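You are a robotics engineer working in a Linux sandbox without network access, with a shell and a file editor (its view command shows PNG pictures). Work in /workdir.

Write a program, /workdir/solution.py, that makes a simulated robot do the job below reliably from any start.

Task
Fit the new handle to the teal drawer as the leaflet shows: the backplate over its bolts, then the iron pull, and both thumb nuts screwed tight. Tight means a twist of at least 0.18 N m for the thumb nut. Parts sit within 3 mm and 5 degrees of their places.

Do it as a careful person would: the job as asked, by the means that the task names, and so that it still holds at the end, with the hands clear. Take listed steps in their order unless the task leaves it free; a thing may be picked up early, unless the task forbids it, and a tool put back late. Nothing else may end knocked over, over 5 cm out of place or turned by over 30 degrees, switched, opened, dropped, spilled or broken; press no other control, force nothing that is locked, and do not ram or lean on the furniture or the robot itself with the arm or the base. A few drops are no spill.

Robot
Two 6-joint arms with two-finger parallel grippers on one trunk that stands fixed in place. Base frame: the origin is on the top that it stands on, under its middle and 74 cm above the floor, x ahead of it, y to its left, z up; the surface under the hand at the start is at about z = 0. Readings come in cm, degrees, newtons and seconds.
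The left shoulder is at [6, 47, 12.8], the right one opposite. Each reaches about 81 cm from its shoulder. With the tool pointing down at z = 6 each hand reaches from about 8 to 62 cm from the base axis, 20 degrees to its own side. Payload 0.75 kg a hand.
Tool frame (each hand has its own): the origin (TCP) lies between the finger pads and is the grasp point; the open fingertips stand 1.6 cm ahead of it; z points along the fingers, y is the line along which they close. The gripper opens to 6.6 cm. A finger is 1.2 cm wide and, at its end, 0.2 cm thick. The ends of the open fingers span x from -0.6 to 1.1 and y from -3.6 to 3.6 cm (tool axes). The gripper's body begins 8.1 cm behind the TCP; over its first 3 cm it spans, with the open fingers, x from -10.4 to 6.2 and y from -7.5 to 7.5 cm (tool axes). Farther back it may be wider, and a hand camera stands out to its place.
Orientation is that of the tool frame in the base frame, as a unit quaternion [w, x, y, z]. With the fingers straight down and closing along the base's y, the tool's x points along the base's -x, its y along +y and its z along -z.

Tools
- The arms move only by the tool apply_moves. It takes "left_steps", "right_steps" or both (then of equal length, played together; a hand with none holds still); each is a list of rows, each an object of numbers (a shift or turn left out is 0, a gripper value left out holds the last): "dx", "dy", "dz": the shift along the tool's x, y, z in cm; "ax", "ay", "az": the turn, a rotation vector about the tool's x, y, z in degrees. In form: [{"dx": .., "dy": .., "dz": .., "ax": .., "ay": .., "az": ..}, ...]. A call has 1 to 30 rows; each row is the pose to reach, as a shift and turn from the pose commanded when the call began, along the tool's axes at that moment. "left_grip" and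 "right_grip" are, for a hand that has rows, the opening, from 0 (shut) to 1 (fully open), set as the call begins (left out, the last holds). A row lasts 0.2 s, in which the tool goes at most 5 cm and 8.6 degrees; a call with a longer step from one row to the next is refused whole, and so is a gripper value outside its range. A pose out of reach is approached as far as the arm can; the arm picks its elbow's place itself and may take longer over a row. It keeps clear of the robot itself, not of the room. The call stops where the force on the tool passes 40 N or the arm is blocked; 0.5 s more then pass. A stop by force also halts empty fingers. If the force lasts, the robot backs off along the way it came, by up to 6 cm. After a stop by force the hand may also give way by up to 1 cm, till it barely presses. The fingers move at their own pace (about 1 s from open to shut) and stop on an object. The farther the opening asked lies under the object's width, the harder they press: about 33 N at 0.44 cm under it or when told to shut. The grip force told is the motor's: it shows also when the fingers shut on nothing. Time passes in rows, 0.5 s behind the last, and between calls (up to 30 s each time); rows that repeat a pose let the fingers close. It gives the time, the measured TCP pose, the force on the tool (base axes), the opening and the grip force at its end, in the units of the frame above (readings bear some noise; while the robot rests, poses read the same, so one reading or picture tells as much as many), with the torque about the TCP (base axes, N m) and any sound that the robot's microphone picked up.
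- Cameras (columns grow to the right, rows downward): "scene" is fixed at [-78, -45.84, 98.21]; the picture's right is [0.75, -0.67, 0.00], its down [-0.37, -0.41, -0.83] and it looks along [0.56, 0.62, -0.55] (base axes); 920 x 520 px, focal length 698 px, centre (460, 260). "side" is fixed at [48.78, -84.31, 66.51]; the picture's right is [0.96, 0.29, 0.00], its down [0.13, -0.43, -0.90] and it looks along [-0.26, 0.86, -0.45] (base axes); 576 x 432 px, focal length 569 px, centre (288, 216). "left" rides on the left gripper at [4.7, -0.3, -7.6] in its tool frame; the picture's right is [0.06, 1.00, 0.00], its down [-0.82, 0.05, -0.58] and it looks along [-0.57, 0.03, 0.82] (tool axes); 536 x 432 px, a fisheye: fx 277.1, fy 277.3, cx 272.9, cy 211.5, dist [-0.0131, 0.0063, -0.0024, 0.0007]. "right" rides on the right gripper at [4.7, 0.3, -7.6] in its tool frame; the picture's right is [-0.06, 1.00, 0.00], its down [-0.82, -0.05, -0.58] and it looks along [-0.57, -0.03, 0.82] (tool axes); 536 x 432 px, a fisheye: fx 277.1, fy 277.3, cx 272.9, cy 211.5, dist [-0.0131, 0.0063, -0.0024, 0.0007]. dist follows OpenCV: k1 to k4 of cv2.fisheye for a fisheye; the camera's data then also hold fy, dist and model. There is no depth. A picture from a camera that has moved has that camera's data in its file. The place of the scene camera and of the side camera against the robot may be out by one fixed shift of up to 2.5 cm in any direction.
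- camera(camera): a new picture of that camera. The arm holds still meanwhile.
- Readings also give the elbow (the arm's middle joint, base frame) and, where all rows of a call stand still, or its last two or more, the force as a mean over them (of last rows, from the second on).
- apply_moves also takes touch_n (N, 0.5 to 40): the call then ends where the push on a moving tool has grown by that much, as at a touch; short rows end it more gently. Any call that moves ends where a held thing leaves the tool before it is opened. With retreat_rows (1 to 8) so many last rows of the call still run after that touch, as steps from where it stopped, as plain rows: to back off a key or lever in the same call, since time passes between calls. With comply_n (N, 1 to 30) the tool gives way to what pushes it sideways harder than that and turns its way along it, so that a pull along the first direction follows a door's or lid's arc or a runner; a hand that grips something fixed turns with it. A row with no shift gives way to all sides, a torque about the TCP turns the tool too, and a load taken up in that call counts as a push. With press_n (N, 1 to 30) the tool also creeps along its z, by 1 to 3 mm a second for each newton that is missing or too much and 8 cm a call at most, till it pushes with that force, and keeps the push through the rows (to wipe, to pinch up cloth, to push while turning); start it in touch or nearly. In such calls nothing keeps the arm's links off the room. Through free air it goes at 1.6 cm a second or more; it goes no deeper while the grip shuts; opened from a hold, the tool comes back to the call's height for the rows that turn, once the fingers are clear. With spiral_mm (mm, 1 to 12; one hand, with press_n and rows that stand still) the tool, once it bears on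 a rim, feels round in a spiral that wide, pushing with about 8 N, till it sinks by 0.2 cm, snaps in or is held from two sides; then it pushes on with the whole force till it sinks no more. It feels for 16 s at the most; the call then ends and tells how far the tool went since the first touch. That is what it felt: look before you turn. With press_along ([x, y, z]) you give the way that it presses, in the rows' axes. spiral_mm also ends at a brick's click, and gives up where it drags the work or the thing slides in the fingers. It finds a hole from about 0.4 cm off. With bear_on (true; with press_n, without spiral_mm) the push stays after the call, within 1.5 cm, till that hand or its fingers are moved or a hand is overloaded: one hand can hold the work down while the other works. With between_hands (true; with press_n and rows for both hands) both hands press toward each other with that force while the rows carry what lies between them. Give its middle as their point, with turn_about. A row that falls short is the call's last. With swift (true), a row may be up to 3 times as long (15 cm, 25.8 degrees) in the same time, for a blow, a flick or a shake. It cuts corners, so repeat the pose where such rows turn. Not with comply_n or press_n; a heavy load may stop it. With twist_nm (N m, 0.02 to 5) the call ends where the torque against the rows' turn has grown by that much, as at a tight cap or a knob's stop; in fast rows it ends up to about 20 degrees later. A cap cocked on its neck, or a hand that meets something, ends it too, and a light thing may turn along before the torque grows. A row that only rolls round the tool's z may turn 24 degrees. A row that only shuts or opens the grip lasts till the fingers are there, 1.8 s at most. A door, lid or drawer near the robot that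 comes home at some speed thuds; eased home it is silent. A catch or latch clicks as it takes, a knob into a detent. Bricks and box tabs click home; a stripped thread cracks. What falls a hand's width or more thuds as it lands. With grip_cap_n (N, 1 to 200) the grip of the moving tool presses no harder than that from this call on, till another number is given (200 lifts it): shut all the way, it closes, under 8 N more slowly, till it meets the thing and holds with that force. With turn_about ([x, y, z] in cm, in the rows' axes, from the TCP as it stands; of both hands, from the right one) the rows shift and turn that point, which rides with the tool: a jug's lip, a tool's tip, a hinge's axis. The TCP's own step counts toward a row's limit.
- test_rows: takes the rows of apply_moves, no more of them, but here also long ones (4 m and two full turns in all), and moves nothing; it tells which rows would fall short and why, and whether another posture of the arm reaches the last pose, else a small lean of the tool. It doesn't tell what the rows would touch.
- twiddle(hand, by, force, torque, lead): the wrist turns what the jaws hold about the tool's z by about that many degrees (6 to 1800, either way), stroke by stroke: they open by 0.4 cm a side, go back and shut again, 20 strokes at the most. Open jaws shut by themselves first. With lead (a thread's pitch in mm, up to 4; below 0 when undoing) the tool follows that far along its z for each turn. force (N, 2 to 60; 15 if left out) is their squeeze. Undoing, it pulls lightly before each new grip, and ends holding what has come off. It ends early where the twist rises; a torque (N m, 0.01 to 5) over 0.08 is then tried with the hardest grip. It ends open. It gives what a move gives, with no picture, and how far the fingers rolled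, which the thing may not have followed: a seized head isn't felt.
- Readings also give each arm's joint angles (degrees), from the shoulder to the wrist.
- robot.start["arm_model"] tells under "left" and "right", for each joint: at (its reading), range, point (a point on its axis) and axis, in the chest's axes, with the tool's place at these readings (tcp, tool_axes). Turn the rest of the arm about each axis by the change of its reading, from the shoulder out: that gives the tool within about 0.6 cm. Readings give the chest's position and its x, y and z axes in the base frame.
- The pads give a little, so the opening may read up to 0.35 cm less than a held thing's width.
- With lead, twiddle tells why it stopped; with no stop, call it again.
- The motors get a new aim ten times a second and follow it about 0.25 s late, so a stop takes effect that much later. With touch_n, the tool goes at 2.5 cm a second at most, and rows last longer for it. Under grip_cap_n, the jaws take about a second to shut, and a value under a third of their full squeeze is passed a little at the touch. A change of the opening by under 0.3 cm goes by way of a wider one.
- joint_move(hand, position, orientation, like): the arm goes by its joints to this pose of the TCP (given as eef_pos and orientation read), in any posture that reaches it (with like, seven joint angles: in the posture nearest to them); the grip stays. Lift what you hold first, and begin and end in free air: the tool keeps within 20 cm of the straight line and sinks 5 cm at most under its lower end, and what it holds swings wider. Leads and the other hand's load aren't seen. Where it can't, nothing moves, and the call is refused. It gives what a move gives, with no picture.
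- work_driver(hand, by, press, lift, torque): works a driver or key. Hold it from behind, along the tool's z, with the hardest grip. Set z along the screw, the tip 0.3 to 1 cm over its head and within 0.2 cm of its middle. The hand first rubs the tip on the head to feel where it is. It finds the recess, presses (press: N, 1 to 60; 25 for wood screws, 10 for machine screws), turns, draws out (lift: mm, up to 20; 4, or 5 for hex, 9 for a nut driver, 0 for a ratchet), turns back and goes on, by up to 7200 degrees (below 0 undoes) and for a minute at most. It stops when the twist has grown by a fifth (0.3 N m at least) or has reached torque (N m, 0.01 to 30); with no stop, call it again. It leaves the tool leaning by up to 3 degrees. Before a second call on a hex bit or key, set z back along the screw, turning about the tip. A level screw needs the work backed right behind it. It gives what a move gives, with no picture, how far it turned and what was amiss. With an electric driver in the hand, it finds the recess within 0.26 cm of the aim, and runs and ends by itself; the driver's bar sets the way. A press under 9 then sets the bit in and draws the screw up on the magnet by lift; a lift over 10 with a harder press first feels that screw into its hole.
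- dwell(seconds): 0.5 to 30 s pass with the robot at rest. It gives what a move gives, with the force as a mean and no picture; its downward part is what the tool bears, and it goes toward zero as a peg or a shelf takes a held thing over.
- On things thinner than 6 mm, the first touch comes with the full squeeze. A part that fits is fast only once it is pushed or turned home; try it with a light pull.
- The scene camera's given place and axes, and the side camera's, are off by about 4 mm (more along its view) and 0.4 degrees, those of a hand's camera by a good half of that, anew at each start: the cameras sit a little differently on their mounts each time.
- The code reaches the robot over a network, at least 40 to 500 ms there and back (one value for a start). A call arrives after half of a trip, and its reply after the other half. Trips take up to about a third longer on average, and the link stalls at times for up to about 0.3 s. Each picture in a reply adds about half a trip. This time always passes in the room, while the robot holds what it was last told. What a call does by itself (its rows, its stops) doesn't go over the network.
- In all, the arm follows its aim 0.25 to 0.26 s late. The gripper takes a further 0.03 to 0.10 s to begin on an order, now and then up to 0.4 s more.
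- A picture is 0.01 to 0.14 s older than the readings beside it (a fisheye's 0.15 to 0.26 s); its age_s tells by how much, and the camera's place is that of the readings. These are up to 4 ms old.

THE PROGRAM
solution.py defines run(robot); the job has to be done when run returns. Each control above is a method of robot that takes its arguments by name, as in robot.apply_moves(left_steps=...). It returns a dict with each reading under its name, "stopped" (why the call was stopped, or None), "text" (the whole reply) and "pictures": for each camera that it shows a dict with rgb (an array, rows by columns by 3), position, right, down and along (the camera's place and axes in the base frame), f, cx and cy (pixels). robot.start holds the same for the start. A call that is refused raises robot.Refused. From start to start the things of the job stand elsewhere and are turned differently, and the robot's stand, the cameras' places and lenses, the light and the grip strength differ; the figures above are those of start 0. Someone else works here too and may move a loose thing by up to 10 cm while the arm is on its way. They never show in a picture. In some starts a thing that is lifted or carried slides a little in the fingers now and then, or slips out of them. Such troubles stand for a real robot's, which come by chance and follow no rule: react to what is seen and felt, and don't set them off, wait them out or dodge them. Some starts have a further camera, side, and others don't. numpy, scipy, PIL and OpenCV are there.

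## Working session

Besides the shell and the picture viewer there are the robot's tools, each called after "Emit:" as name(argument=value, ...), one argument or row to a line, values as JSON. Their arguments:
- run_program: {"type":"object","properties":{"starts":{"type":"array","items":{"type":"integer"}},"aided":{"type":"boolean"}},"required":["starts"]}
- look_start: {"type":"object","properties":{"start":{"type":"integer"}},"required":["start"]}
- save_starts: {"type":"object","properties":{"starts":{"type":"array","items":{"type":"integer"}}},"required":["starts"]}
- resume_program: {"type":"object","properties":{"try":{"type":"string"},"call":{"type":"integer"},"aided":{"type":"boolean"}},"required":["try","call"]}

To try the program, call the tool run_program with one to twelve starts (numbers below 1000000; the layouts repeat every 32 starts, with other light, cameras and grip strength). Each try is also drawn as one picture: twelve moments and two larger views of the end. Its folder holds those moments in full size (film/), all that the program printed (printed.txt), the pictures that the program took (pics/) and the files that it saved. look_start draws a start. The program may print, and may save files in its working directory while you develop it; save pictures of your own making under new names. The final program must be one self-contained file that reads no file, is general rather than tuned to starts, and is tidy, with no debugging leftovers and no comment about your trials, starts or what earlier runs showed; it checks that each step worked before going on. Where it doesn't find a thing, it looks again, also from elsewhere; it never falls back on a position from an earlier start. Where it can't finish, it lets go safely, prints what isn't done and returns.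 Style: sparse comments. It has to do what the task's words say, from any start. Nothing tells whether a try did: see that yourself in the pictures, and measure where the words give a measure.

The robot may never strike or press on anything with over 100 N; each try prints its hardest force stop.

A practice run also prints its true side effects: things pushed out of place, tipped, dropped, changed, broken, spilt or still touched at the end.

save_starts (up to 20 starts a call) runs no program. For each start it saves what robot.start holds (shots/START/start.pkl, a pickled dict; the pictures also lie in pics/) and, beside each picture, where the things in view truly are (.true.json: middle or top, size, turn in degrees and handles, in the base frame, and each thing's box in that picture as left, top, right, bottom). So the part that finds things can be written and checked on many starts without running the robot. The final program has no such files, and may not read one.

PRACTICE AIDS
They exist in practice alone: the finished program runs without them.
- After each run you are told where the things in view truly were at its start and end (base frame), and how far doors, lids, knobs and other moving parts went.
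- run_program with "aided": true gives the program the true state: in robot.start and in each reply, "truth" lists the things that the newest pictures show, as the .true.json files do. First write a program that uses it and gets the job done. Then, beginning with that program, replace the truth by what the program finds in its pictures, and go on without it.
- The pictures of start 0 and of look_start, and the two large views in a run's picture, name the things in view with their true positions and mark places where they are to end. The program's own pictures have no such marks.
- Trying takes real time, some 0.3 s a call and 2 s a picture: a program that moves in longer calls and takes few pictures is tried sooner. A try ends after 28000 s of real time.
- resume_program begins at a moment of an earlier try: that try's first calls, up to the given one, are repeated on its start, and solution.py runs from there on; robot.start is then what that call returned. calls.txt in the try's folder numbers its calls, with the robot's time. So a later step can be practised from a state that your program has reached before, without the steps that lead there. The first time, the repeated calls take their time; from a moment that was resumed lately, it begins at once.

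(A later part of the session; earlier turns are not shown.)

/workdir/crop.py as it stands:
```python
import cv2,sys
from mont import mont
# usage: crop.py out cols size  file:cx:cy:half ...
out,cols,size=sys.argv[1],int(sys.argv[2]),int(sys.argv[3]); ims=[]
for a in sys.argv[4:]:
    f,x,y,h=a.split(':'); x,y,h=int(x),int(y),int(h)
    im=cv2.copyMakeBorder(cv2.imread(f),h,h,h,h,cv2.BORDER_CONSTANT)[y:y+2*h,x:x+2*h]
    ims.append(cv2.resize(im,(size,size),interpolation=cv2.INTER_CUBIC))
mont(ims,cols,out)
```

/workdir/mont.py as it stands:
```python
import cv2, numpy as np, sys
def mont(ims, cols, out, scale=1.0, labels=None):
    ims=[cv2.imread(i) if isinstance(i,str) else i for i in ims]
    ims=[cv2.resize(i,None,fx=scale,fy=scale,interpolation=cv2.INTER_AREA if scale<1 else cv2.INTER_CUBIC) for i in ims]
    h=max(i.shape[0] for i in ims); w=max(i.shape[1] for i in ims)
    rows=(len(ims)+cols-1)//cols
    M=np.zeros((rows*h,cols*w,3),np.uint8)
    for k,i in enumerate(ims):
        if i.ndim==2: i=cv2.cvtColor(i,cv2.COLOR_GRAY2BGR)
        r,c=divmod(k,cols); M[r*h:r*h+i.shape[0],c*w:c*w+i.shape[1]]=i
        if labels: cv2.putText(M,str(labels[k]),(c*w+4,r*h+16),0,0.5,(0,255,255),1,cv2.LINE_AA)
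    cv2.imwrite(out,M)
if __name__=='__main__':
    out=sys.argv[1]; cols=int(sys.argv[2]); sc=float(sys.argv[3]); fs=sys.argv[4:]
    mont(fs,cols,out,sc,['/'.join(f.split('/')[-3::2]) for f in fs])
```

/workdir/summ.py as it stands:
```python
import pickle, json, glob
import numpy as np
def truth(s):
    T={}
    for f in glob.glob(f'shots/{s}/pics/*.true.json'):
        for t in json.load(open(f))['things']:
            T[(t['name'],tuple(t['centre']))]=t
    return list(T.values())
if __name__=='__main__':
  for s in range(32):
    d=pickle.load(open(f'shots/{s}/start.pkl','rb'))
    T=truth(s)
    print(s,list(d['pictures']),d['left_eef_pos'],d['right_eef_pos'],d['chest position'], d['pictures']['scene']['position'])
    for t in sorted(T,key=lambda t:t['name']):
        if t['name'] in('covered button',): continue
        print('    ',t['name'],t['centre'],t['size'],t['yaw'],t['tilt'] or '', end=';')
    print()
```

View /workdir/v/a.png

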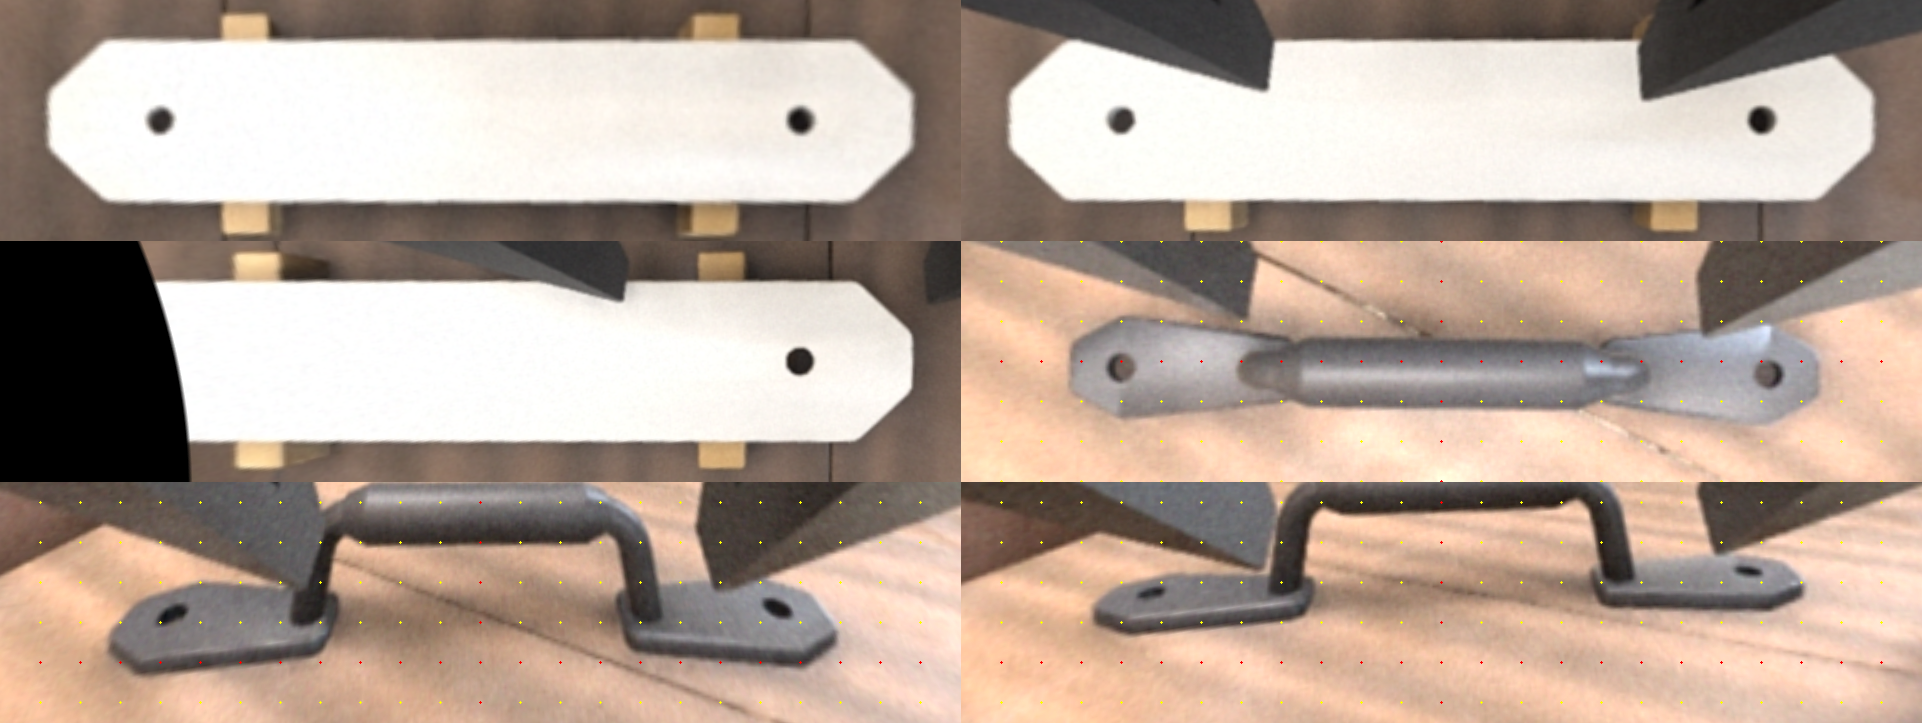

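```bash
cd /workdir
cat > src/a_vision.py <<'E'
import cv2
import numpy as np
from scipy import ndimage as ndi
from scipy.spatial.transform import Rotation

inv, norm = np.linalg.inv, np.linalg.norm

# Lengths are in cm and angles in degrees. Poses are 4 x 4 matrices.
TOP = 14.9
SPAN = 8.0
BOLT = 2.0
TIP = 1.6
OPEN = 6.6


# ---------------------------------------------------------------- geometry

def pose(p=(0, 0, 0), r=(0, 0, 0)):
    T = np.eye(4)
    T[:3, :3] = cv2.Rodrigues(np.radians(np.asarray(r, float)))[0]
    T[:3, 3] = p
    return T


def turn(x=0.0, y=0.0, z=0.0):
    return pose(r=(x, y, z))


def twist(v):
    return pose(v[:3], v[3:6])


def untwist(T):
    return np.r_[T[:3, 3], Rotation.from_matrix(T[:3, :3]).as_rotvec(degrees=True)]


def apply(T, P):
    return np.asarray(P, float) @ T[:3, :3].T + T[:3, 3]


def adjoint(T):
    A = np.zeros((6, 6))
    A[:3, :3] = A[3:, 3:] = T[:3, :3]
    A[:3, 3:] = np.radians(np.cross(T[:3, 3], T[:3, :3].T).T)
    return A


def unit(v):
    return v / (norm(v, axis=-1, keepdims=True) + 1e-12)


def yaw_of(T):
    return np.degrees(np.arctan2(T[1, 0], T[0, 0]))


def tilt_of(T):
    return np.degrees(np.arccos(np.clip(T[2, 2], -1, 1)))


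def wrap(a):
    return (a + 180) % 360 - 180


def spread(*sigma):
    return np.diag(np.square(np.repeat(np.asarray(sigma, float), 6 // len(sigma))))


# ------------------------------------------------------------------ shapes

def prism(corners, low, high):
    return np.array([(x, y, z) for x, y in corners for z in (low, high)], float)


def lathe(profile, T=np.eye(4), n=24):
    a = np.linspace(0, 2 * np.pi, n, endpoint=False)
    return apply(T, np.vstack([np.c_[r * np.cos(a), r * np.sin(a), 0 * a + z] for r, z in profile]))


def mirrored(corners):
    return [(x, s * y) for x, y in corners for s in (1, -1)]


class Shape:
    """A union of convex pieces, with round through holes (x, radius, low, high)."""

    def __init__(self, pieces, holes=()):
        self.pieces, self.holes = pieces, holes

    def hulls(self, eye):
        for V in self.pieces:
            D = unit(V - eye)
            w = unit(unit(D.max(0) + D.min(0)) + unit(np.clip(eye, V.min(0), V.max(0)) - eye))
            u = unit(np.cross(w, np.eye(3)[np.argmin(abs(w))]))
            flat = np.c_[D @ u, D @ np.cross(w, u)] / np.maximum(D @ w, 0.02)[:, None]
            yield V[cv2.convexHull(flat.astype(np.float32), returnPoints=False)[:, 0]]

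    @staticmethod
    def walk(hull, eye, step):
        ahead = np.roll(hull, -1, 0)
        length = norm(unit(ahead - eye) - unit(hull - eye), axis=1)
        ends = np.cumsum(length)
        n = max(12, int(ends[-1] / step))
        at = (np.arange(n) + 0.5) * ends[-1] / n
        k = np.searchsorted(ends, at)
        t = 1 - (ends[k] - at) / length[k]
        a, b = (1 - t) / norm(hull[k] - eye, axis=1), t / norm(ahead[k] - eye, axis=1)
        return hull[k] + (b / (a + b))[:, None] * (ahead - hull)[k], unit(ahead - hull)[k]

    def outline(self, eye, step):
        """Points of the silhouette seen from eye, and their outward directions."""
        hulls = list(self.hulls(eye))
        walls = [unit(np.cross(H - eye, np.roll(H, -1, 0) - eye)) for H in hulls]
        points, outward = [], []

        def covers(P, slack):
            return np.array([(unit(P - eye) @ W.T).min(1) > slack for W in walls])

        for i, H in enumerate(hulls):
            P, along = self.walk(H, eye, step)
            free = ~np.delete(covers(P, -0.004), i, 0).any(0)
            points.append(P[free])
            outward.append(unit(np.cross(along, P - eye))[free])
        for x, r, low, high in self.holes:
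            rim = lathe([(1, 0)], n=20)
            near, far = (high, low) if eye[2] > low else (low, high)
            for z, other in ((near, far), (far, near)):
                P = rim * r + [x, 0, z]
                Q = P + (P - eye) * (other - z) / (z - eye[2])
                free = (np.hypot(Q[:, 0] - x, Q[:, 1]) < r) & (covers(P, 0).sum(0) < 2)
                points.append(P[free])
                outward.append(-rim[free])
        return np.vstack(points), np.vstack(outward)


def both_ends(pieces):
    return [V * [s, 1, 1] for V in pieces for s in (1, -1)]


BAR = 3.27
FRONT = Shape([prism(mirrored([(16, 5.6), (-16, 5.6)]), -1.8, 0)])
BOLTS = Shape(both_ends([lathe([(0.3, 0), (0.3, BOLT - 0.08), (0.22, BOLT)], pose((SPAN, 0, 0)), 12)]))
PLATE = Shape([prism(mirrored([(10.8, 0.7), (9.4, 2), (-9.4, 2), (-10.8, 0.7)]), 0, 0.4)],
              [(s * SPAN, 0.35, 0, 0.4) for s in (1, -1)])
PULL = Shape([lathe([(0.42, -3.3), (0.7, -2.8), (0.7, 2.8), (0.42, 3.3)], pose((0, 0, BAR), (0, 90, 0)))]
             + both_ends([prism(mirrored([(9.2, 0.5), (8, 1.2), (4.1, 0.8), (3.6, 0.4)]), 0, 0.4),
                          np.vstack([lathe([(0.42, 0)], pose(p), 12) for p in ((4.25, 0, 0.4), (3.95, 0, 2.5))]),
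                          np.vstack([lathe([(0.42, 0)], pose(p, (0, a, 0)), 12) for p, a in
                                     (((3.95, 0, 2.5), 0), ((3.7, 0, 3.05), -45), ((3.2, 0, BAR), -90))])]),
             [(s * SPAN, 0.35, 0, 0.4) for s in (1, -1)])
NUT = Shape([lathe([(1.3, 0), (1.3, 1.3), (0.9, 1.48), (0.3, 1.6)], n=36)])


def fingers(width):
    blade = [(0.6, 0, TIP), (-0.6, 0, TIP), (0.6, 0.2, TIP), (-0.6, 0.2, TIP), (2.3, 0, -3.6),
             (2.3, 2.0, -3.6), (-2.9, 0, -4.6), (-2.9, 2.0, -4.6)]
    root = prism([(2.8, 1.2), (2.8, 6), (-3, 0.2), (-3, 6)], -7, -4.4)
    return Shape([(np.array(V) + [0, width / 2, 0]) * [1, s, 1] for V in (blade, root) for s in (1, -1)])


# ---------------------------------------------------------------- pictures

def sample(image, uv):
    flat = np.asarray(uv, np.float32).reshape(len(uv), -1, 2)
    return cv2.remap(image, flat[..., 0], flat[..., 1], cv2.INTER_LINEAR).reshape(uv.shape[:-1] + image.shape[2:])


class View:
    def __init__(self, picture):
        self.rgb = np.asarray(picture["rgb"], np.float32)
        self.r, self.g, self.b = cv2.split(self.rgb)
        self.f = np.array([picture["f"], picture.get("fy", picture["f"])])
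        self.c = np.array([picture["cx"], picture["cy"]])
        self.k = picture["dist"] if picture.get("model") == "fisheye" else None
        u, _, vt = np.linalg.svd(np.c_[picture["right"], picture["down"], picture["along"]])
        self.T = pose(picture["position"])
        self.T[:3, :3] = u @ vt
        self.clear = np.zeros(self.r.shape, np.float32)
        self.clear[1:-1, 1:-1] = 1
        if self.k is not None:
            y, x = np.indices(self.r.shape)
            self.clear *= np.hypot(x - self.c[0], y - self.c[1]) < 1.04 * self.f[0]

    def bend(self, t):
        return t * (1 + sum(k * t ** (2 * i + 2) for i, k in enumerate(self.k)))

    def pixels(self, P):
        if self.k is None:
            return P[..., :2] / np.maximum(P[..., 2:], 1e-3) * self.f + self.c
        r = np.hypot(P[..., 0], P[..., 1]) + 1e-9
        return P[..., :2] * (self.bend(np.minimum(np.arctan2(r, P[..., 2]), 1.7)) / r)[..., None] * self.f + self.c

    def rays(self, uv):
        m = (np.asarray(uv, float) - self.c) / self.f
        r = norm(m, axis=-1, keepdims=True) + 1e-9
        t = np.arctan(r) if self.k is None else r
        for _ in range(0 if self.k is None else 4):
            t = t - self.bend(t) + r
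        return np.concatenate([m * np.sin(t) / r, np.cos(t)], -1)

    def cover(self, shape, C, margin=0):
        """Mask of the pixels that a shape at pose C in the camera's frame takes up."""
        mask = np.zeros(self.r.shape, np.uint8)
        eye = inv(C)[:3, 3]
        for H in shape.hulls(eye):
            uv = self.pixels(apply(C, shape.walk(H, eye, 2 / self.f[0])[0]))
            cv2.fillPoly(mask, [np.round(uv * 8).astype(np.int32)], 1, shift=3)
        if margin:
            mask = cv2.dilate(mask, cv2.getStructuringElement(cv2.MORPH_ELLIPSE, (2 * margin + 1,) * 2))
        return mask.astype(np.float32)


class Fit:
    """Pose C of a shape in the camera's frame, from the edges where `image` falls off outward.

    The prior and the resulting covariance are over a twist in the shape's own frame.
    """

    def __init__(self, view, shape, image, C, prior, reaches, clear=None, marks=None, least=3.0, step=4.0):
        self.view, self.start = view, C
        clear = view.clear if clear is None else clear
        weight = np.zeros((7, 7))
        weight[:6, :6], weight[6, 6] = inv(prior), 1 / 0.5 ** 2
        x = np.zeros(7)
        for reach in reaches:
            self.C = C @ twist(x)
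            P, normal, found, strong = self.edges(shape, image, clear, reach, least, step)
            self.seen = len(P)
            P, normal, found = P[strong], normal[strong], found[strong]
            edge = np.ones(len(P))
            if marks and reach <= 6:
                M, uv = marks(self.C)
                P, found = np.vstack([P, M, M]), np.vstack([found, uv, uv])
                normal = np.vstack([normal, np.repeat(np.eye(2), len(M), 0)])
                edge = np.r_[edge, np.zeros(2 * len(M))]
            noise = np.where(edge > 0, max(1.2, reach / 2), 0.4)

            def misfit(x):
                return ((view.pixels(apply(C @ twist(x), P)) - found) * normal).sum(1) + x[6] * edge

            for width in (1, 0.6, 0.4, 0.3, 0.25):
                r = misfit(x)
                J = np.array([(misfit(x + d) - r) / 1e-3 for d in np.eye(7) * 1e-3]).T
                w = 1 / (1 + (r / max(0.8, width * reach)) ** 2) ** 2 / noise ** 2
                self.info = J.T @ (w[:, None] * J)
                x = x - np.linalg.solve(self.info + weight, J.T @ (w * r) + weight @ x)
        r = misfit(x)
        self.C, self.shift, self.swell = C @ twist(x), x[:6], x[6]
        self.cov = inv(self.info + weight)[:6, :6]
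        self.good = int((abs(r[edge > 0]) < 1.2).sum())
        self.marks = int((abs(r[edge == 0]) < 1.0).sum()) // 2
        self.share = self.good / max(self.seen, 1)

    def edges(self, shape, image, clear, reach, least, step):
        view = self.view
        P, out = shape.outline(inv(self.C)[:3, 3], step / view.f[0])
        uv = view.pixels(apply(self.C, P))
        along = np.cross(out, unit(P - inv(self.C)[:3, 3]))
        on_rim = (out[:, 2] == 0)[:, None]
        along = np.where(on_rim, np.cross(out, [0, 0, 1]), along)
        normal = unit(view.pixels(apply(self.C, P + 0.01 * along)) - uv)[:, ::-1] * [1, -1]
        normal *= np.sign(((view.pixels(apply(self.C, P + 0.01 * out)) - uv) * normal).sum(1))[:, None]
        s = np.arange(-reach - 3, reach + 3.1, 0.5)
        line = uv[:, None] + s[None, :, None] * normal[:, None]
        slope = -2 * ndi.gaussian_filter1d(sample(image, line), 1.6, axis=1, order=1, mode="nearest")
        usable = ndi.minimum_filter1d(sample(clear, line), 7, axis=1) > 0.99
        score = slope * usable * (abs(s) <= reach) * (1 - 0.4 * (s / reach) ** 2)
        k = np.clip(score.argmax(1), 1, len(s) - 2)
        a, b, c = (slope[np.arange(len(k)), k + d] for d in (-1, 0, 1))
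        at = s[k] + 0.25 * (a - c) / np.minimum(a - 2 * b + c, -1e-6)
        strong = (score.max(1) > least) & (b >= a) & (b >= c)
        keep = usable[:, len(s) // 2]
        return P[keep], normal[keep], (uv + at[:, None] * normal)[keep], strong[keep]


def chips(view, C, clear):
    """Middles of the paint chips on the drawer's front, in its frame, and their areas."""
    cell = 0.05
    x, y = np.meshgrid(np.arange(-16, 16, cell), np.arange(-5.6, 5.6, cell))
    grid = np.stack([x, y, 0 * x], -1)
    uv = view.pixels(apply(C, grid))
    teal = cv2.GaussianBlur(sample((view.g + view.b) / 2 - 0.7 * view.r, uv), (0, 0), 1.2)
    paint = cv2.blur(cv2.morphologyEx(teal, cv2.MORPH_CLOSE, np.ones((25, 25))), (9, 9))
    bare = 1 - teal / np.maximum(paint, 10)
    hidden = ndi.maximum_filter(sample(clear, uv) < 0.99, 5, mode="constant", cval=1)
    labels, _ = ndi.label(bare > 0.22)
    found = []
    for i, box in enumerate(ndi.find_objects(labels)):
        blob = labels[box] == i + 1
        peak = bare[box][blob].max()
        if peak > 0.36 and blob.sum() < 600 and not hidden[box][blob].any():
            w = np.clip(bare[box] - 0.2, 0, None) * blob
            found.append([*np.tensordot(w, grid[box], 2) / w.sum(), bare[box][blob].sum() * cell ** 2])
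    return np.array(found).reshape(-1, 4)
E
cat > dbg.py <<'E'
import sys; sys.path.insert(0,'/workdir/src')
import cv2, numpy as np, pickle, glob
from mont import mont
from a_vision import *
np.set_printoptions(precision=2,suppress=True,linewidth=220)
def draw(v,items,scale=2,gain=1.0):
    im=cv2.resize(np.clip(v.rgb[...,::-1]*gain,0,255).astype(np.uint8),None,fx=scale,fy=scale,interpolation=cv2.INTER_CUBIC)
    cols=[(0,0,255),(0,255,0),(255,0,255),(0,255,255),(255,128,0)]
    for k,(sh,C) in enumerate(items):
        P=sh if isinstance(sh,np.ndarray) else sh.outline(inv(C)[:3,3],3/v.f[0])[0]
        for u in v.pixels(apply(C,P)):
            if abs(u).max()<3000: cv2.circle(im,tuple(np.round(((u+.5)*scale-.5)*8).astype(int)),6,cols[k%5],-1,cv2.LINE_AA,3)
    return im
def readpose(r,h):
    q=r[h+'_orientation']; T=pose(r[h+'_eef_pos']); T[:3,:3]=Rotation.from_quat([*q[1:],q[0]]).as_matrix(); return T
def lastrun(k=-1): return sorted(glob.glob('/workdir/runs/*'),key=lambda s:int(s.split('/')[-1].split('_')[0]))[k]
E
cat > t3.py <<'E'
from dbg import *
L=pickle.load(open('runs/005_start5/log.pkl','rb'))
V=[];last=None
for n,k,r in L:
    if k=='move': last=r
    else:
        h=list(r['pictures'])[0]; v=View(r['pictures'][h]); v.read=readpose(last,h); v.w=last[h+'_gripper_width']; V.append(v)
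ims=[]
for v in (V[6],V[8],V[10]): ims.append(draw(v,[(fingers(v.w),inv(v.T)@v.read)],1.2,1.5))
D=pose([41.9,38.8,0],[0,0,-65])
for v in V[3:6]:
    E=pose(v.T[:3,3]+[-.4,-.3,.1])@pose(r=[-.5,-3.4,-2.1])@pose(-v.T[:3,3])
    v.clear*=1-v.cover(fingers(v.w),inv(v.T)@v.read,3)
    f=Fit(v,PULL,v.b-1.5*v.r,inv(E@v.T)@D,spread(1,3),(20,12,6,3,2,2),least=2)
    print(f.shift,f.swell,f.good,f.seen)
    ims.append(draw(v,[(PULL,f.C)],2,2)[100:620,220:860])
mont(ims,3,'v/a.png')
E
python3 t3.py
```

```text
[-0.05  0.11  0.72 -0.52  0.15 -0.85] 0.493458078040513 94 173
[-0.3   0.32  1.12  1.39 -0.61 -2.27] -0.12619753790129715 74 181
[ 0.04 -0.17 -0.17 -0.1   0.07  1.04] 0.11484116505448773 25 166
```

View /workdir/v/a.png

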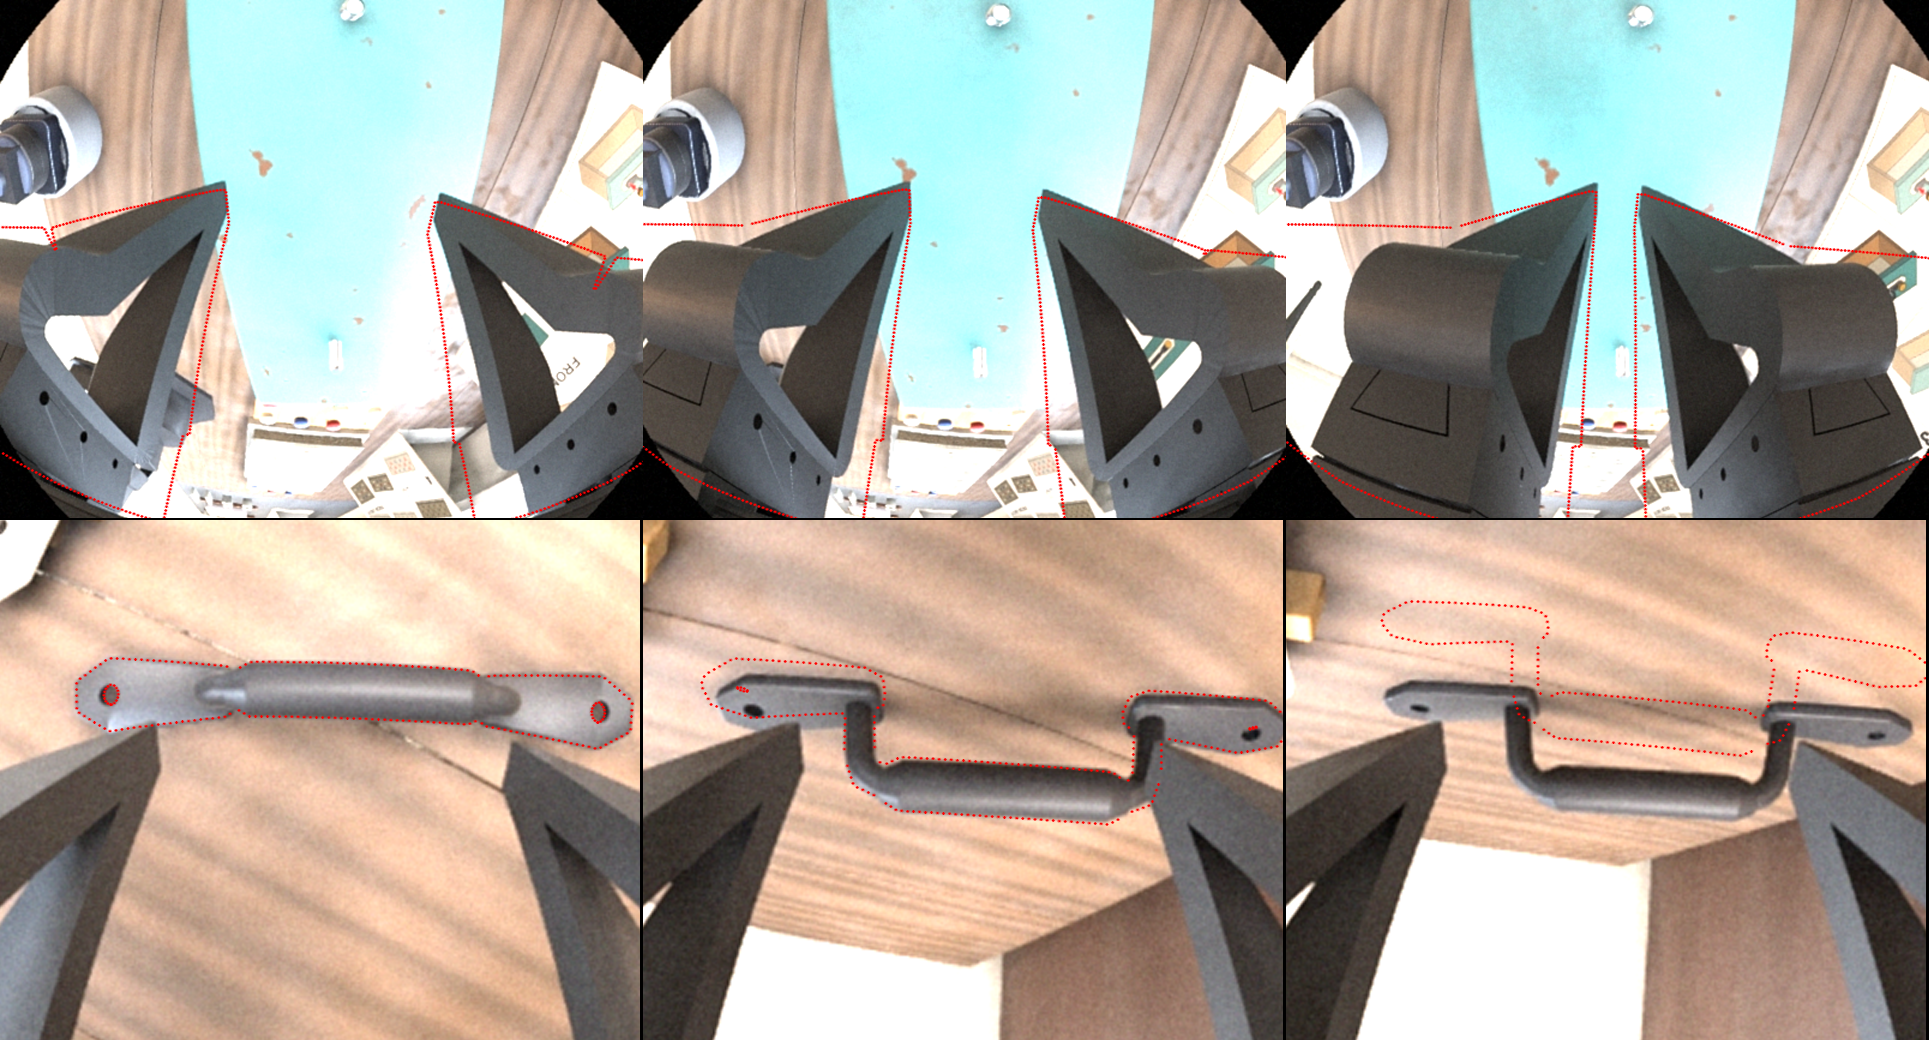

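```bash
cd /workdir; python3 - <<'E'
s=open('src/a_vision.py').read()
s=s.replace("""(2.3, 0, -3.6),
             (2.3, 2.0, -3.6), (-2.9, 0, -4.6), (-2.9, 2.0, -4.6)]""","""(2.3, 0.4, -3.6),
             (2.3, 2.0, -3.6), (-2.9, 0.45, -4.6), (-2.9, 2.0, -4.6)]""").replace("(-3, 0.2), (-3, 6)","(-3, 0.45), (-3, 6)")
s+='''

def match(view, T, image, shape, rest, middle, radius, yaws, floor, cell=0.25, ring=0.8, count=1, clear=None):
    """Likeliest places of a shape that rests on a level, seen from camera pose T, as (score, pose)."""
    clear = view.clear if clear is None else clear
    pieces = [apply(rest, V) for V in shape.pieces]
    half = int((max(norm(V[:, :2], axis=1).max() for V in pieces) + ring) / cell) + 1
    n = int(radius / cell)
    x, y = np.meshgrid(*[m + np.arange(-n - half, n + half + 1) * cell for m in middle[:2]])
    heights = np.array([V[:, 2].max() - 0.4 for V in pieces])
    upper = heights > heights.min() + 1.5
    layers = []
    for chosen in (upper, ~upper):
        if chosen.any():
            uv = view.pixels(apply(inv(T), np.stack([x, y, 0 * x + heights[chosen].mean() + 0.2], -1)))
            seen, value = sample(clear, uv), sample(image, uv)
            layers.append(([V for V, c in zip(pieces, chosen) if c], seen, seen * value, seen * value ** 2))
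    disc = cv2.getStructuringElement(cv2.MORPH_ELLIPSE, (2 * int(ring / cell) + 1,) * 2)
    best, best_yaw = np.full((2 * n + 1,) * 2, -1.0), np.zeros((2 * n + 1,) * 2)
    for yaw in yaws:
        sums, area = 0, 0
        for group, seen, value, square in layers:
            inside = np.zeros((2 * half + 1,) * 2, np.uint8)
            for V in group:
                corners = np.round((apply(turn(z=yaw), V)[:, :2] / cell + half) * 8).astype(np.int32)
                cv2.fillConvexPoly(inside, cv2.convexHull(corners), 1, shift=3)
            whole, inside = cv2.dilate(inside, disc).astype(np.float32), inside.astype(np.float32)
            area += inside.sum()
            sums = sums + np.array([cv2.matchTemplate(a, b, cv2.TM_CCORR) for a, b in (
                (seen, inside), (seen, whole), (value, inside), (value, whole), (square, whole))], float)
        n_in, n_all, s_in, s_all, s_sq = sums
        n_all = np.maximum(n_all, 1)
        part, mean = np.clip(n_in / n_all, 0.02, 0.98), s_all / n_all
        variance = np.maximum(s_sq / n_all - mean ** 2, 0) + floor ** 2
        score = (s_in - n_in * mean) / n_all / np.sqrt(part * (1 - part) * variance)
        score *= np.clip(n_in / area / 0.6, 0, 1) ** 0.5
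        best_yaw[score > best] = yaw
        best = np.maximum(best, score)
    found = []
    for _ in range(count):
        i, j = np.unravel_index(best.argmax(), best.shape)
        place = (x[i + half, j + half], y[i + half, j + half], 0)
        found.append((best[i, j], pose(place, (0, 0, best_yaw[i, j])) @ rest))
        cv2.circle(best, (int(j), int(i)), int(2.4 / cell), -1, -1)
    return found
'''
open('src/a_vision.py','w').write(s)
E
cat > src/b_kin.py <<'E'
from a_vision import *  #DEV


# -------------------------------------------------------------- kinematics

def grasp_pose(p, heading, pitch=0.0, roll=0.0):
    """Tool pose with the fingers down; heading is where its camera faces, pitch leans the fingers that way."""
    return pose(p, (0, 0, heading)) @ turn(x=roll) @ turn(y=180 - pitch)


class Linkage:
    """Joints: swing, shoulder, elbow, forearm roll, wrist bend, tool roll."""

    def __init__(self, start, side):
        model = start["arm_model"][side]
        real = [0, 1, 3, 4, 5, 6]
        points, axes = np.array(model["point"])[real], np.array(model["axis"])[real]
        self.shoulder = points[1] + start["chest position"]
        self.upper, self.fore = norm(points[2] - points[1]), norm(points[4] - points[2])
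        self.hand = norm(model["tcp"] - points[4])
        T = pose(np.add(model["tcp"], start["chest position"]))
        T[:3, :3] = np.array(model["tool_axes"]).T
        q = self.angles(T)
        self.sign = np.sign((self.frames(q)[2] * axes).sum(1))
        self.zero = q - self.sign * np.array(model["at"])[real]
        self.limits = np.sort(self.zero[:, None] + self.sign[:, None] * np.array(model["range"])[real], axis=1)

    def stretch(self, T):
        return norm(T[:3, 3] - self.hand * T[:3, 2] - self.shoulder) - self.upper - self.fore

    def angles(self, T):
        w = T[:3, 3] - self.hand * T[:3, 2] - self.shoulder
        swing = np.degrees(np.arctan2(w[1], w[0]))
        bend = np.arccos(np.clip((w @ w - self.upper ** 2 - self.fore ** 2) / (2 * self.upper * self.fore), -1, 1))
        lift = np.arctan2(w[2], np.hypot(w[0], w[1])) + np.arctan2(self.fore * np.sin(bend),
                                                                  self.upper + self.fore * np.cos(bend))
        M = (turn(z=swing) @ turn(y=90 + np.degrees(bend - lift)))[:3, :3].T @ T[:3, :3]
        return np.r_[swing, np.degrees([np.pi / 2 - lift, bend, np.arctan2(M[1, 2], M[0, 2]),
                                        np.arccos(np.clip(M[2, 2], -1, 1)), np.arctan2(M[2, 1], -M[2, 0])])]

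    def frames(self, q):
        """Tool pose, and a point on each joint's axis with that axis."""
        T, points, axes = pose(self.shoulder), [], []
        for angle, axis, length in zip(q, (2, 1, 1, 2, 1, 2), (0, self.upper, self.fore, 0, self.hand, 0)):
            points.append(T[:3, 3])
            axes.append(T[:3, axis])
            T = T @ pose(r=np.eye(3)[axis] * angle) @ pose((0, 0, length))
        return T, np.array(points), np.array(axes)

    def tool(self, q):
        return self.frames(q)[0]

    def jacobian(self, q):
        """Twist in the tool's frame for each degree of each joint."""
        T, points, axes = self.frames(q)
        return np.vstack([T[:3, :3].T @ np.radians(np.cross(axes, T[:3, 3] - points)).T, T[:3, :3].T @ axes.T])
E
cat > src/x_exp.py <<'E'
from b_kin import *  #DEV
import pickle
np.set_printoptions(precision=2,suppress=True,linewidth=200)
class X:
    def __init__(s,robot):
        s.r=robot; s.last=dict(robot.start); s.log=[('start',{},robot.start)]; s.K={h:Linkage(robot.start,h) for h in('left','right')}; s.cmd={}
    def call(s,name,**kw):
        r=getattr(s.r,name)(**kw); s.last.update(r); s.log.append((name,{**kw,'cmd':dict(s.cmd)},r)); return r
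    def read(s,h):
        q=s.last[h+'_orientation']; T=pose(s.last[h+'_eef_pos']); T[:3,:3]=Rotation.from_quat([*q[1:],q[0]]).as_matrix(); return T
    def sync(s,h,T):
        q=Rotation.from_matrix(T[:3,:3]).as_quat(); s.cmd[h]=T
        return s.call('joint_move',hand=h,position=T[:3,3].tolist(),orientation=[q[3],*q[:3]])
    def go(s,h,T,hold=0,v=3,**kw):
        d=untwist(inv(s.cmd[h])@T); n=int(max(1,np.ceil(norm(d[:3])/v),np.ceil(norm(d[3:])/7.5)))
        rows=[d*(k+1)/n for k in range(n)]+[d]*hold; s.cmd[h]=T
        return s.call('apply_moves',**{h+'_steps':[dict(zip(('dx','dy','dz','ax','ay','az'),map(float,r))) for r in rows]},**kw)
def run(robot):
    x=X(robot); rng=np.random.default_rng(1)
    d=[t for t in robot.start['truth'] if t['name']=='painted drawer'][0]; c=np.array([*d['centre'][:2],TOP])
    try:
        home={h:grasp_pose([28,47*s,33],0) for h,s in(('left',1),('right',-1))}
        for h in ('right','left'): x.sync(h,home[h])
        for h in ('left','right'):
            K=x.K[h]; sw=np.degrees(np.arctan2(*(c-K.shoulder)[1::-1])); n=0
            while n<26:
                T=grasp_pose([0,0,0],sw+rng.uniform(-95,95),rng.normal()*(14 if n%2 else 3),rng.normal()*(14 if n%2 else 3))
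                T[:3,3]=c+[*rng.uniform(-6,6,2),0]-T[:3,2]*rng.uniform(7,15)
                if K.stretch(T)>-2 or T[2,3]<21.5 or abs(K.angles(T)[5]-K.angles(x.cmd[h])[5])>150: continue
                if n==0: x.go(h,pose([0,0,29-T[2,3]])@T)
                n+=1; x.go(h,T,2); x.call('camera',camera=h)
            T=grasp_pose(c+[0,0,7],sw+20); T[:2,3]+=(K.shoulder-c)[:2]*.1; x.go(h,T); q=K.angles(T)
            if h=='left':
              for k in range(120):
                q=q+np.array([.1,.16,.14,.1,.1,.1])*np.where(((k+np.arange(6)*3)//15)%2,1,-1); x.go(h,K.tool(q))
            x.go(h,home[h])
    finally:
        pickle.dump(x.log,open('log.pkl','wb'))
E
cat > build.sh <<'E'
#!/bin/bash
cd /workdir; cat "$@" | grep -v '#DEV' > solution.py; python3 -c "import ast;ast.parse(open('solution.py').read())"
E
chmod +x build.sh; ./build.sh src/a_vision.py src/b_kin.py src/x_exp.py; python3 -c "
from dbg import *; from b_kin import *
d=pickle.load(open('shots/3/start.pkl','rb'))
for h in('left','right'):
    K=Linkage(d,h); T=readpose(d,h); q=K.angles(T); print(K.upper,K.fore,K.hand,K.shoulder,K.sign,K.zero,K.limits.T,q,d[h+'_joint angles'],untwist(inv(T)@K.tool(q)))
"
```

```text
30.59022229405991 29.99216897791822 19.972007911073938 [ 6.01 47.   12.79] [-1.  1.  1. -1.  1. -1.] [ -0.02  11.22 -11.22   0.04  -0.04  -0.04] [[-175.02  -92.78   -9.22 -174.96 -105.04 -175.04]
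 [ 174.98   81.22  166.78  175.04  125.96  174.96]] [-49.75  15.43  61.05   0.02 104.26 -49.52] [49.7, 4.3, 0.0, 72.2, 0.0, 104.4, 49.4] [-0. -0.  0. -0.  0. -0.]
30.592539940318783 29.994474491145862 19.97260373611813 [  6.01 -47.    12.79] [1. 1. 1. 1. 1. 1.] [  0.01  11.21 -11.18  -0.05  -0.05   0.03] [[-174.99  -92.79   -9.18 -175.05 -105.05 -174.97]
 [ 175.01   81.21  166.82  174.95  125.95  175.03]] [ 61.91  47.32  11.26   0.03 122.35  61.58] [61.9, 36.1, 0.0, 22.4, 0.1, 122.4, 61.6] [ 0. -0. -0.  0.  0.  0.]
```

Emit:
run_program(
  starts=[9,11,18],
  aided=true,
)

```text
start 9: the program ran to its end; ended at 299 s after 232 calls; force stops 0; side effects: none; picture: runs/006_start9/film.png
truly, at the start (base frame, cm): painted drawer middle [21.9, 1.6, 8.5], turned -88.0 degrees; enamel backplate middle [24.3, 26.9, 1.6], turned 18.0 degrees; iron pull middle [35.9, 2.1, 2.0], turned -66.0 degrees; thumb nut middle [9.8, -27.8, 0.8], turned -98.0 degrees; thumb nut middle [16.2, -20.6, 0.8], turned 107.0 degrees; covered button middle [32.3, -31.7, 2.1], turned 90.0 degrees; covered button middle [26.7, -31.7, 2.1], turned 90.0 degrees; covered button middle [37.9, -31.7, 2.1], turned 90.0 degrees; leaflet middle [54.4, 10.5, 13.3], turned -92.0 degrees; covered button middle [21.1, -31.7, 2.1], turned 90.0 degrees; wooden rest middle [24.3, 26.9, 0.7], turned -72.0 degrees; button block middle [29.5, -34.5, 1.1], turned -90.0 degrees; covered button middle [32.3, -37.3, 2.1], turned 90.0 degrees; covered button middle [26.7, -37.3, 2.1], turned 90.0 degrees; covered button middle [21.1, -37.3, 2.1], turned 90.0 degrees
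truly, at the end (base frame, cm): painted drawer middle [21.9, 1.6, 8.5], turned -88.0 degrees; enamel backplate middle [24.3, 26.9, 1.6], turned 18.0 degrees; iron pull middle [35.9, 2.1, 2.0], turned -66.0 degrees; thumb nut middle [9.8, -27.8, 0.8], turned -98.0 degrees; thumb nut middle [16.2, -20.6, 0.8], turned 107.0 degrees; covered button middle [26.7, -37.3, 2.1], turned 90.0 degrees; covered button middle [32.3, -37.3, 2.1], turned 90.0 degrees; covered button middle [21.1, -37.3, 2.1], turned 90.0 degrees; covered button middle [26.7, -31.7, 2.1], turned 90.0 degrees; covered button middle [32.3, -31.7, 2.1], turned 90.0 degrees; button block middle [29.5, -34.5, 1.1], turned -90.0 degrees; covered button middle [21.1, -31.7, 2.1], turned 90.0 degrees; covered button middle [37.9, -31.7, 2.1], turned 90.0 degrees; padded ottoman lid middle [29.5, -65.0, 2.5], turned -90.0 degrees; wooden rest middle [24.3, 26.9, 0.7], turned -72.0 degrees; leaflet middle [56.9, -65.0, 13.3], turned -90.0 degrees

start 11: the program ran to its end; ended at 272 s after 232 calls; force stops 0; side effects: none; picture: runs/006_start11/film.png
truly, at the start (base frame, cm): painted drawer middle [26.3, -1.0, 8.5], turned -57.0 degrees; enamel backplate middle [21.9, 25.0, 1.6], turned -5.0 degrees; iron pull middle [24.6, 38.1, 2.0], turned 2.0 degrees; thumb nut middle [42.9, -25.7, 0.8], turned 28.0 degrees; thumb nut middle [32.1, -24.2, 0.8], turned 76.0 degrees; wooden rest middle [21.9, 25.0, 0.7], turned -95.0 degrees; covered button middle [26.1, -36.7, 2.1], turned 90.0 degrees; covered button middle [31.7, -36.7, 2.1], turned 90.0 degrees; covered button middle [37.3, -36.7, 2.1], turned 90.0 degrees; covered button middle [42.9, -36.7, 2.1], turned 90.0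 degrees; leaflet middle [61.4, -5.3, 13.3], turned -89.0 degrees; button block middle [34.5, -39.5, 1.1], turned -90.0 degrees; covered button middle [26.1, -42.3, 2.1], turned 90.0 degrees; covered button middle [31.7, -42.3, 2.1], turned 90.0 degrees; covered button middle [37.3, -42.3, 2.1], turned 90.0 degrees
truly, at the end (base frame, cm): painted drawer middle [26.3, -1.0, 8.5], turned -57.0 degrees; enamel backplate middle [21.9, 25.0, 1.6], turned -5.0 degrees; iron pull middle [24.6, 38.1, 2.0], turned 2.0 degrees; thumb nut middle [42.9, -25.7, 0.8], turned 28.0 degrees; thumb nut middle [32.1, -24.2, 0.8], turned 76.0 degrees; covered button middle [26.1, -42.3, 2.1], turned 90.0 degrees; covered button middle [31.7, -42.3, 2.1], turned 90.0 degrees; covered button middle [37.3, -42.3, 2.1], turned 90.0 degrees; covered button middle [26.1, -36.7, 2.1], turned 90.0 degrees; covered button middle [31.7, -36.7, 2.1], turned 90.0 degrees; covered button middle [37.3, -36.7, 2.1], turned 90.0 degrees; button block middle [34.5, -39.5, 1.1], turned -90.0 degrees; covered button middle [42.9, -36.7, 2.1], turned 90.0 degrees; padded ottoman lid middle [34.5, -70.0, 2.5], turned -90.0 degrees; wooden rest middle [21.9, 25.0, 0.7], turned -95.0 degrees

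start 18: the program ran to its end; ended at 368 s after 232 calls; force stops 0; side effects: none; picture: runs/006_start18/film.png
truly, at the start (base frame, cm): painted drawer middle [24.1, 2.4, 8.5], turned 172.0 degrees; enamel backplate middle [23.8, 20.9, 1.6], turned 15.0 degrees; iron pull middle [24.8, 46.5, 2.0], turned 75.0 degrees; thumb nut middle [32.1, -15.8, 0.8], turned -49.0 degrees; thumb nut middle [21.0, -22.4, 0.8], turned -15.0 degrees; wooden rest middle [23.8, 20.9, 0.7], turned -75.0 degrees; leaflet middle [55.9, 8.9, 13.3], turned -86.0 degrees; covered button middle [26.7, -31.7, 2.1], turned 90.0 degrees; covered button middle [32.3, -31.7, 2.1], turned 90.0 degrees; covered button middle [21.1, -31.7, 2.1], turned 90.0 degrees; covered button middle [37.9, -31.7, 2.1], turned 90.0 degrees; button block middle [29.5, -34.5, 1.1], turned -90.0 degrees; covered button middle [26.7, -37.3, 2.1], turned 90.0 degrees; covered button middle [32.3, -37.3, 2.1], turned 90.0 degrees; covered button middle [21.1, -37.3, 2.1], turned 90.0 degrees
truly, at the end (base frame, cm): painted drawer middle [24.1, 2.4, 8.5], turned 172.0 degrees; enamel backplate middle [23.8, 20.9, 1.6], turned 15.0 degrees; iron pull middle [24.8, 46.5, 2.0], turned 75.0 degrees; thumb nut middle [32.1, -15.8, 0.8], turned -49.0 degrees; thumb nut middle [21.0, -22.4, 0.8], turned -15.0 degrees; covered button middle [26.7, -37.3, 2.1], turned 90.0 degrees; covered button middle [32.3, -37.3, 2.1], turned 90.0 degrees; covered button middle [21.1, -37.3, 2.1], turned 90.0 degrees; covered button middle [26.7, -31.7, 2.1], turned 90.0 degrees; button block middle [29.5, -34.5, 1.1], turned -90.0 degrees; covered button middle [32.3, -31.7, 2.1], turned 90.0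 degrees; covered button middle [21.1, -31.7, 2.1], turned 90.0 degrees; padded ottoman lid middle [29.5, -65.0, 2.5], turned -90.0 degrees; covered button middle [37.9, -31.7, 2.1], turned 90.0 degrees; leaflet middle [56.9, -65.0, 13.3], turned -90.0 degrees; wooden rest middle [23.8, 20.9, 0.7], turned -75.0 degrees
```

```bash
cd /workdir; cat > t4.py <<'E'
from dbg import *; from b_kin import *; import time
from scipy.spatial import cKDTree
out={}; ims=[]
for s in (9,11,18):
    L=pickle.load(open(f'runs/006_start{s}/log.pkl','rb')); st=L[0][2]
    d=[t for t in st['truth'] if t['name']=='painted drawer'][0]; D=pose([*d['centre'][:2],TOP],[0,0,d['yaw']])
    V=[];t0=time.time()
    for k,a,r in L[1:]:
        if k!='camera': last=r; continue
        h=a['camera']; v=View(r['pictures'][h]); v.h=h; v.read=readpose(last,h); v.cmd=a['cmd'][h]
        v.clear*=1-v.cover(fingers(6.6),inv(v.T)@v.read,10)
        sc,W=match(v,v.T,np.clip((v.g-v.r)/(v.g+v.r+20),0,.12),FRONT,pose((0,0,TOP)),D[:3,3],5,d['yaw']+np.arange(-8,9,2),.02,.4,1.5)[0]
        f=Fit(v,FRONT,v.g-v.r,inv(v.T)@W,spread(1.5,5),(25,15,8,4,2,2),least=2); v.f_=f; V.append(v)
        v.chips=chips(v,f.C,v.clear*(1-v.cover(BOLTS,f.C,3)))
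    print(time.time()-t0,[round(v.f_.share,2) for v in V][:30],[len(v.chips) for v in V][:30])
    A=np.vstack([v.chips for v in V if v.f_.share>.8]); tr=cKDTree(A[:,:2]); M=[]; used=np.zeros(len(A),bool)
    for i in np.argsort([-len(x) for x in tr.query_ball_point(A[:,:2],.1)]):
        nb=tr.query_ball_point(A[i,:2],.3)
        if used[nb].any() or len(nb)<6: continue
        used[nb]=True; M.append([*np.median(A[nb],0),len(nb),*np.median(abs(A[nb,:2]-np.median(A[nb,:2],0)),0)])
    M=np.array(M); print(len(M)); print(M[np.argsort(-M[:,3])][:6])
    for v in V:
        def marks(C):
            c=chips(v,C,v.clear*(1-v.cover(BOLTS,C,3))); dd,j=cKDTree(M[:,:2]).query(c[:,:2]); ok=dd<.4
            return M[j[ok],:3],v.pixels(apply(C,c[ok,:3]))
        v.f2=Fit(v,FRONT,v.g-v.r,v.f_.C,spread(1.5,5),(4,2,2),least=2,marks=marks)
    print(np.std([v.f2.shift for v in V],0),np.mean([v.f2.swell for v in V]),[v.f2.marks for v in V][:30])
    out[s]=({k:x for k,x in st.items() if k!='pictures'},D,[(v.h,v.read,v.cmd,v.T,v.f2.C,v.f2.cov,v.f2.share) for v in V])
    ims+=[draw(v,[(FRONT,v.f2.C),(BOLTS,v.f2.C),(M[:,:3],v.f2.C)],.9) for v in sorted(V,key=lambda v:v.f2.share)[0:16:4]]
pickle.dump(out,open('calib.pkl','wb')); mont(ims,4,'v/a.png')
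E
python3 t4.py
```

```text
5.029528856277466 [0.9, 0.88, 0.72, 0.83, 0.84, 0.74, 0.91, 0.96, 0.95, 0.99, 0.94, 0.98, 0.93, 0.97, 0.88, 0.92, 0.85, 0.93, 0.98, 0.71, 0.93, 0.98, 0.95, 0.87, 0.74, 0.68, 0.73, 0.71, 0.92, 0.85] [8, 7, 14, 10, 7, 7, 13, 13, 10, 8, 7, 9, 6, 12, 11, 11, 8, 11, 8, 13, 9, 8, 8, 8, 15, 9, 12, 9, 11, 7]
15
[[ -2.41  -3.09   0.     0.42  24.     0.06   0.03]
 [ -0.64   3.11   0.     0.41  30.     0.07   0.04]
 [  6.22   1.22   0.     0.3   27.     0.08   0.03]
 [-13.95   0.75   0.     0.26  10.     0.02   0.03]
 [ 11.31  -4.33   0.     0.25  14.     0.04   0.05]
 [  1.07  -5.16   0.     0.17  10.     0.05   0.02]]
[0.13 0.04 0.06 0.83 0.23 0.1 ] -0.1887480377124896 [8, 7, 13, 9, 7, 8, 12, 11, 8, 8, 7, 9, 6, 11, 11, 11, 8, 9, 8, 11, 9, 8, 7, 8, 14, 9, 10, 9, 10, 7]
4.869903802871704 [0.78, 0.84, 0.74, 0.75, 0.87, 0.81, 0.93, 0.88, 0.89, 0.94, 0.82, 0.79, 0.81, 0.85, 0.96, 0.83, 0.87, 0.71, 0.73, 0.91, 0.85, 0.44, 0.86, 0.69, 0.9, 0.89, 0.66, 0.73, 0.86, 0.6] [7, 6, 13, 10, 8, 7, 12, 11, 13, 7, 11, 4, 9, 9, 5, 11, 8, 13, 9, 8, 8, 6, 12, 5, 11, 6, 8, 5, 11, 7]
16
[[ -2.42  -3.08   0.     0.42  24.     0.03   0.04]
 [ -0.61   3.08   0.     0.42  25.     0.05   0.04]
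 [-13.95   0.75   0.     0.28  15.     0.03   0.05]
 [  6.25   1.18   0.     0.27  22.     0.04   0.03]
 [ 15.27  -0.55   0.     0.24   8.     0.03   0.01]
 [ 11.36  -4.32   0.     0.23  19.     0.05   0.04]]
[0.21 0.04 0.1  1.16 0.33 0.12] -0.021058973873305416 [7, 6, 12, 10, 8, 7, 10, 11, 12, 7, 10, 0, 9, 9, 5, 10, 8, 11, 9, 6, 8, 0, 12, 1, 11, 6, 0, 0, 10, 0]
4.946152687072754 [0.83, 0.97, 0.96, 0.9, 0.85, 0.87, 0.77, 0.75, 1.0, 0.84, 0.98, 0.86, 0.97, 0.99, 0.83, 0.89, 0.95, 0.67, 0.87, 0.9, 0.89, 0.82, 0.99, 0.98, 0.85, 0.99, 0.91, 0.83, 0.62, 0.67] [8, 9, 10, 7, 7, 6, 8, 7, 13, 11, 10, 12, 9, 12, 15, 9, 7, 11, 6, 6, 11, 9, 12, 11, 10, 12, 9, 10, 10, 5]
15
[[ -2.46  -3.07   0.     0.41  23.     0.08   0.03]
 [ -0.63   3.13   0.     0.39  21.     0.07   0.03]
 [-13.97   0.71   0.     0.27  16.     0.03   0.06]
 [  6.24   1.21   0.     0.26  18.     0.07   0.04]
 [ 11.34  -4.33   0.     0.24  10.     0.06   0.05]
 [  1.06  -5.13   0.     0.14  15.     0.09   0.02]]
[0.25 0.06 0.12 1.67 0.51 0.29] -0.07332948476061123 [6, 10, 10, 7, 7, 5, 7, 4, 13, 10, 10, 1, 9, 12, 15, 8, 0, 11, 5, 6, 11, 9, 10, 7, 8, 10, 9, 10, 8, 1]
```

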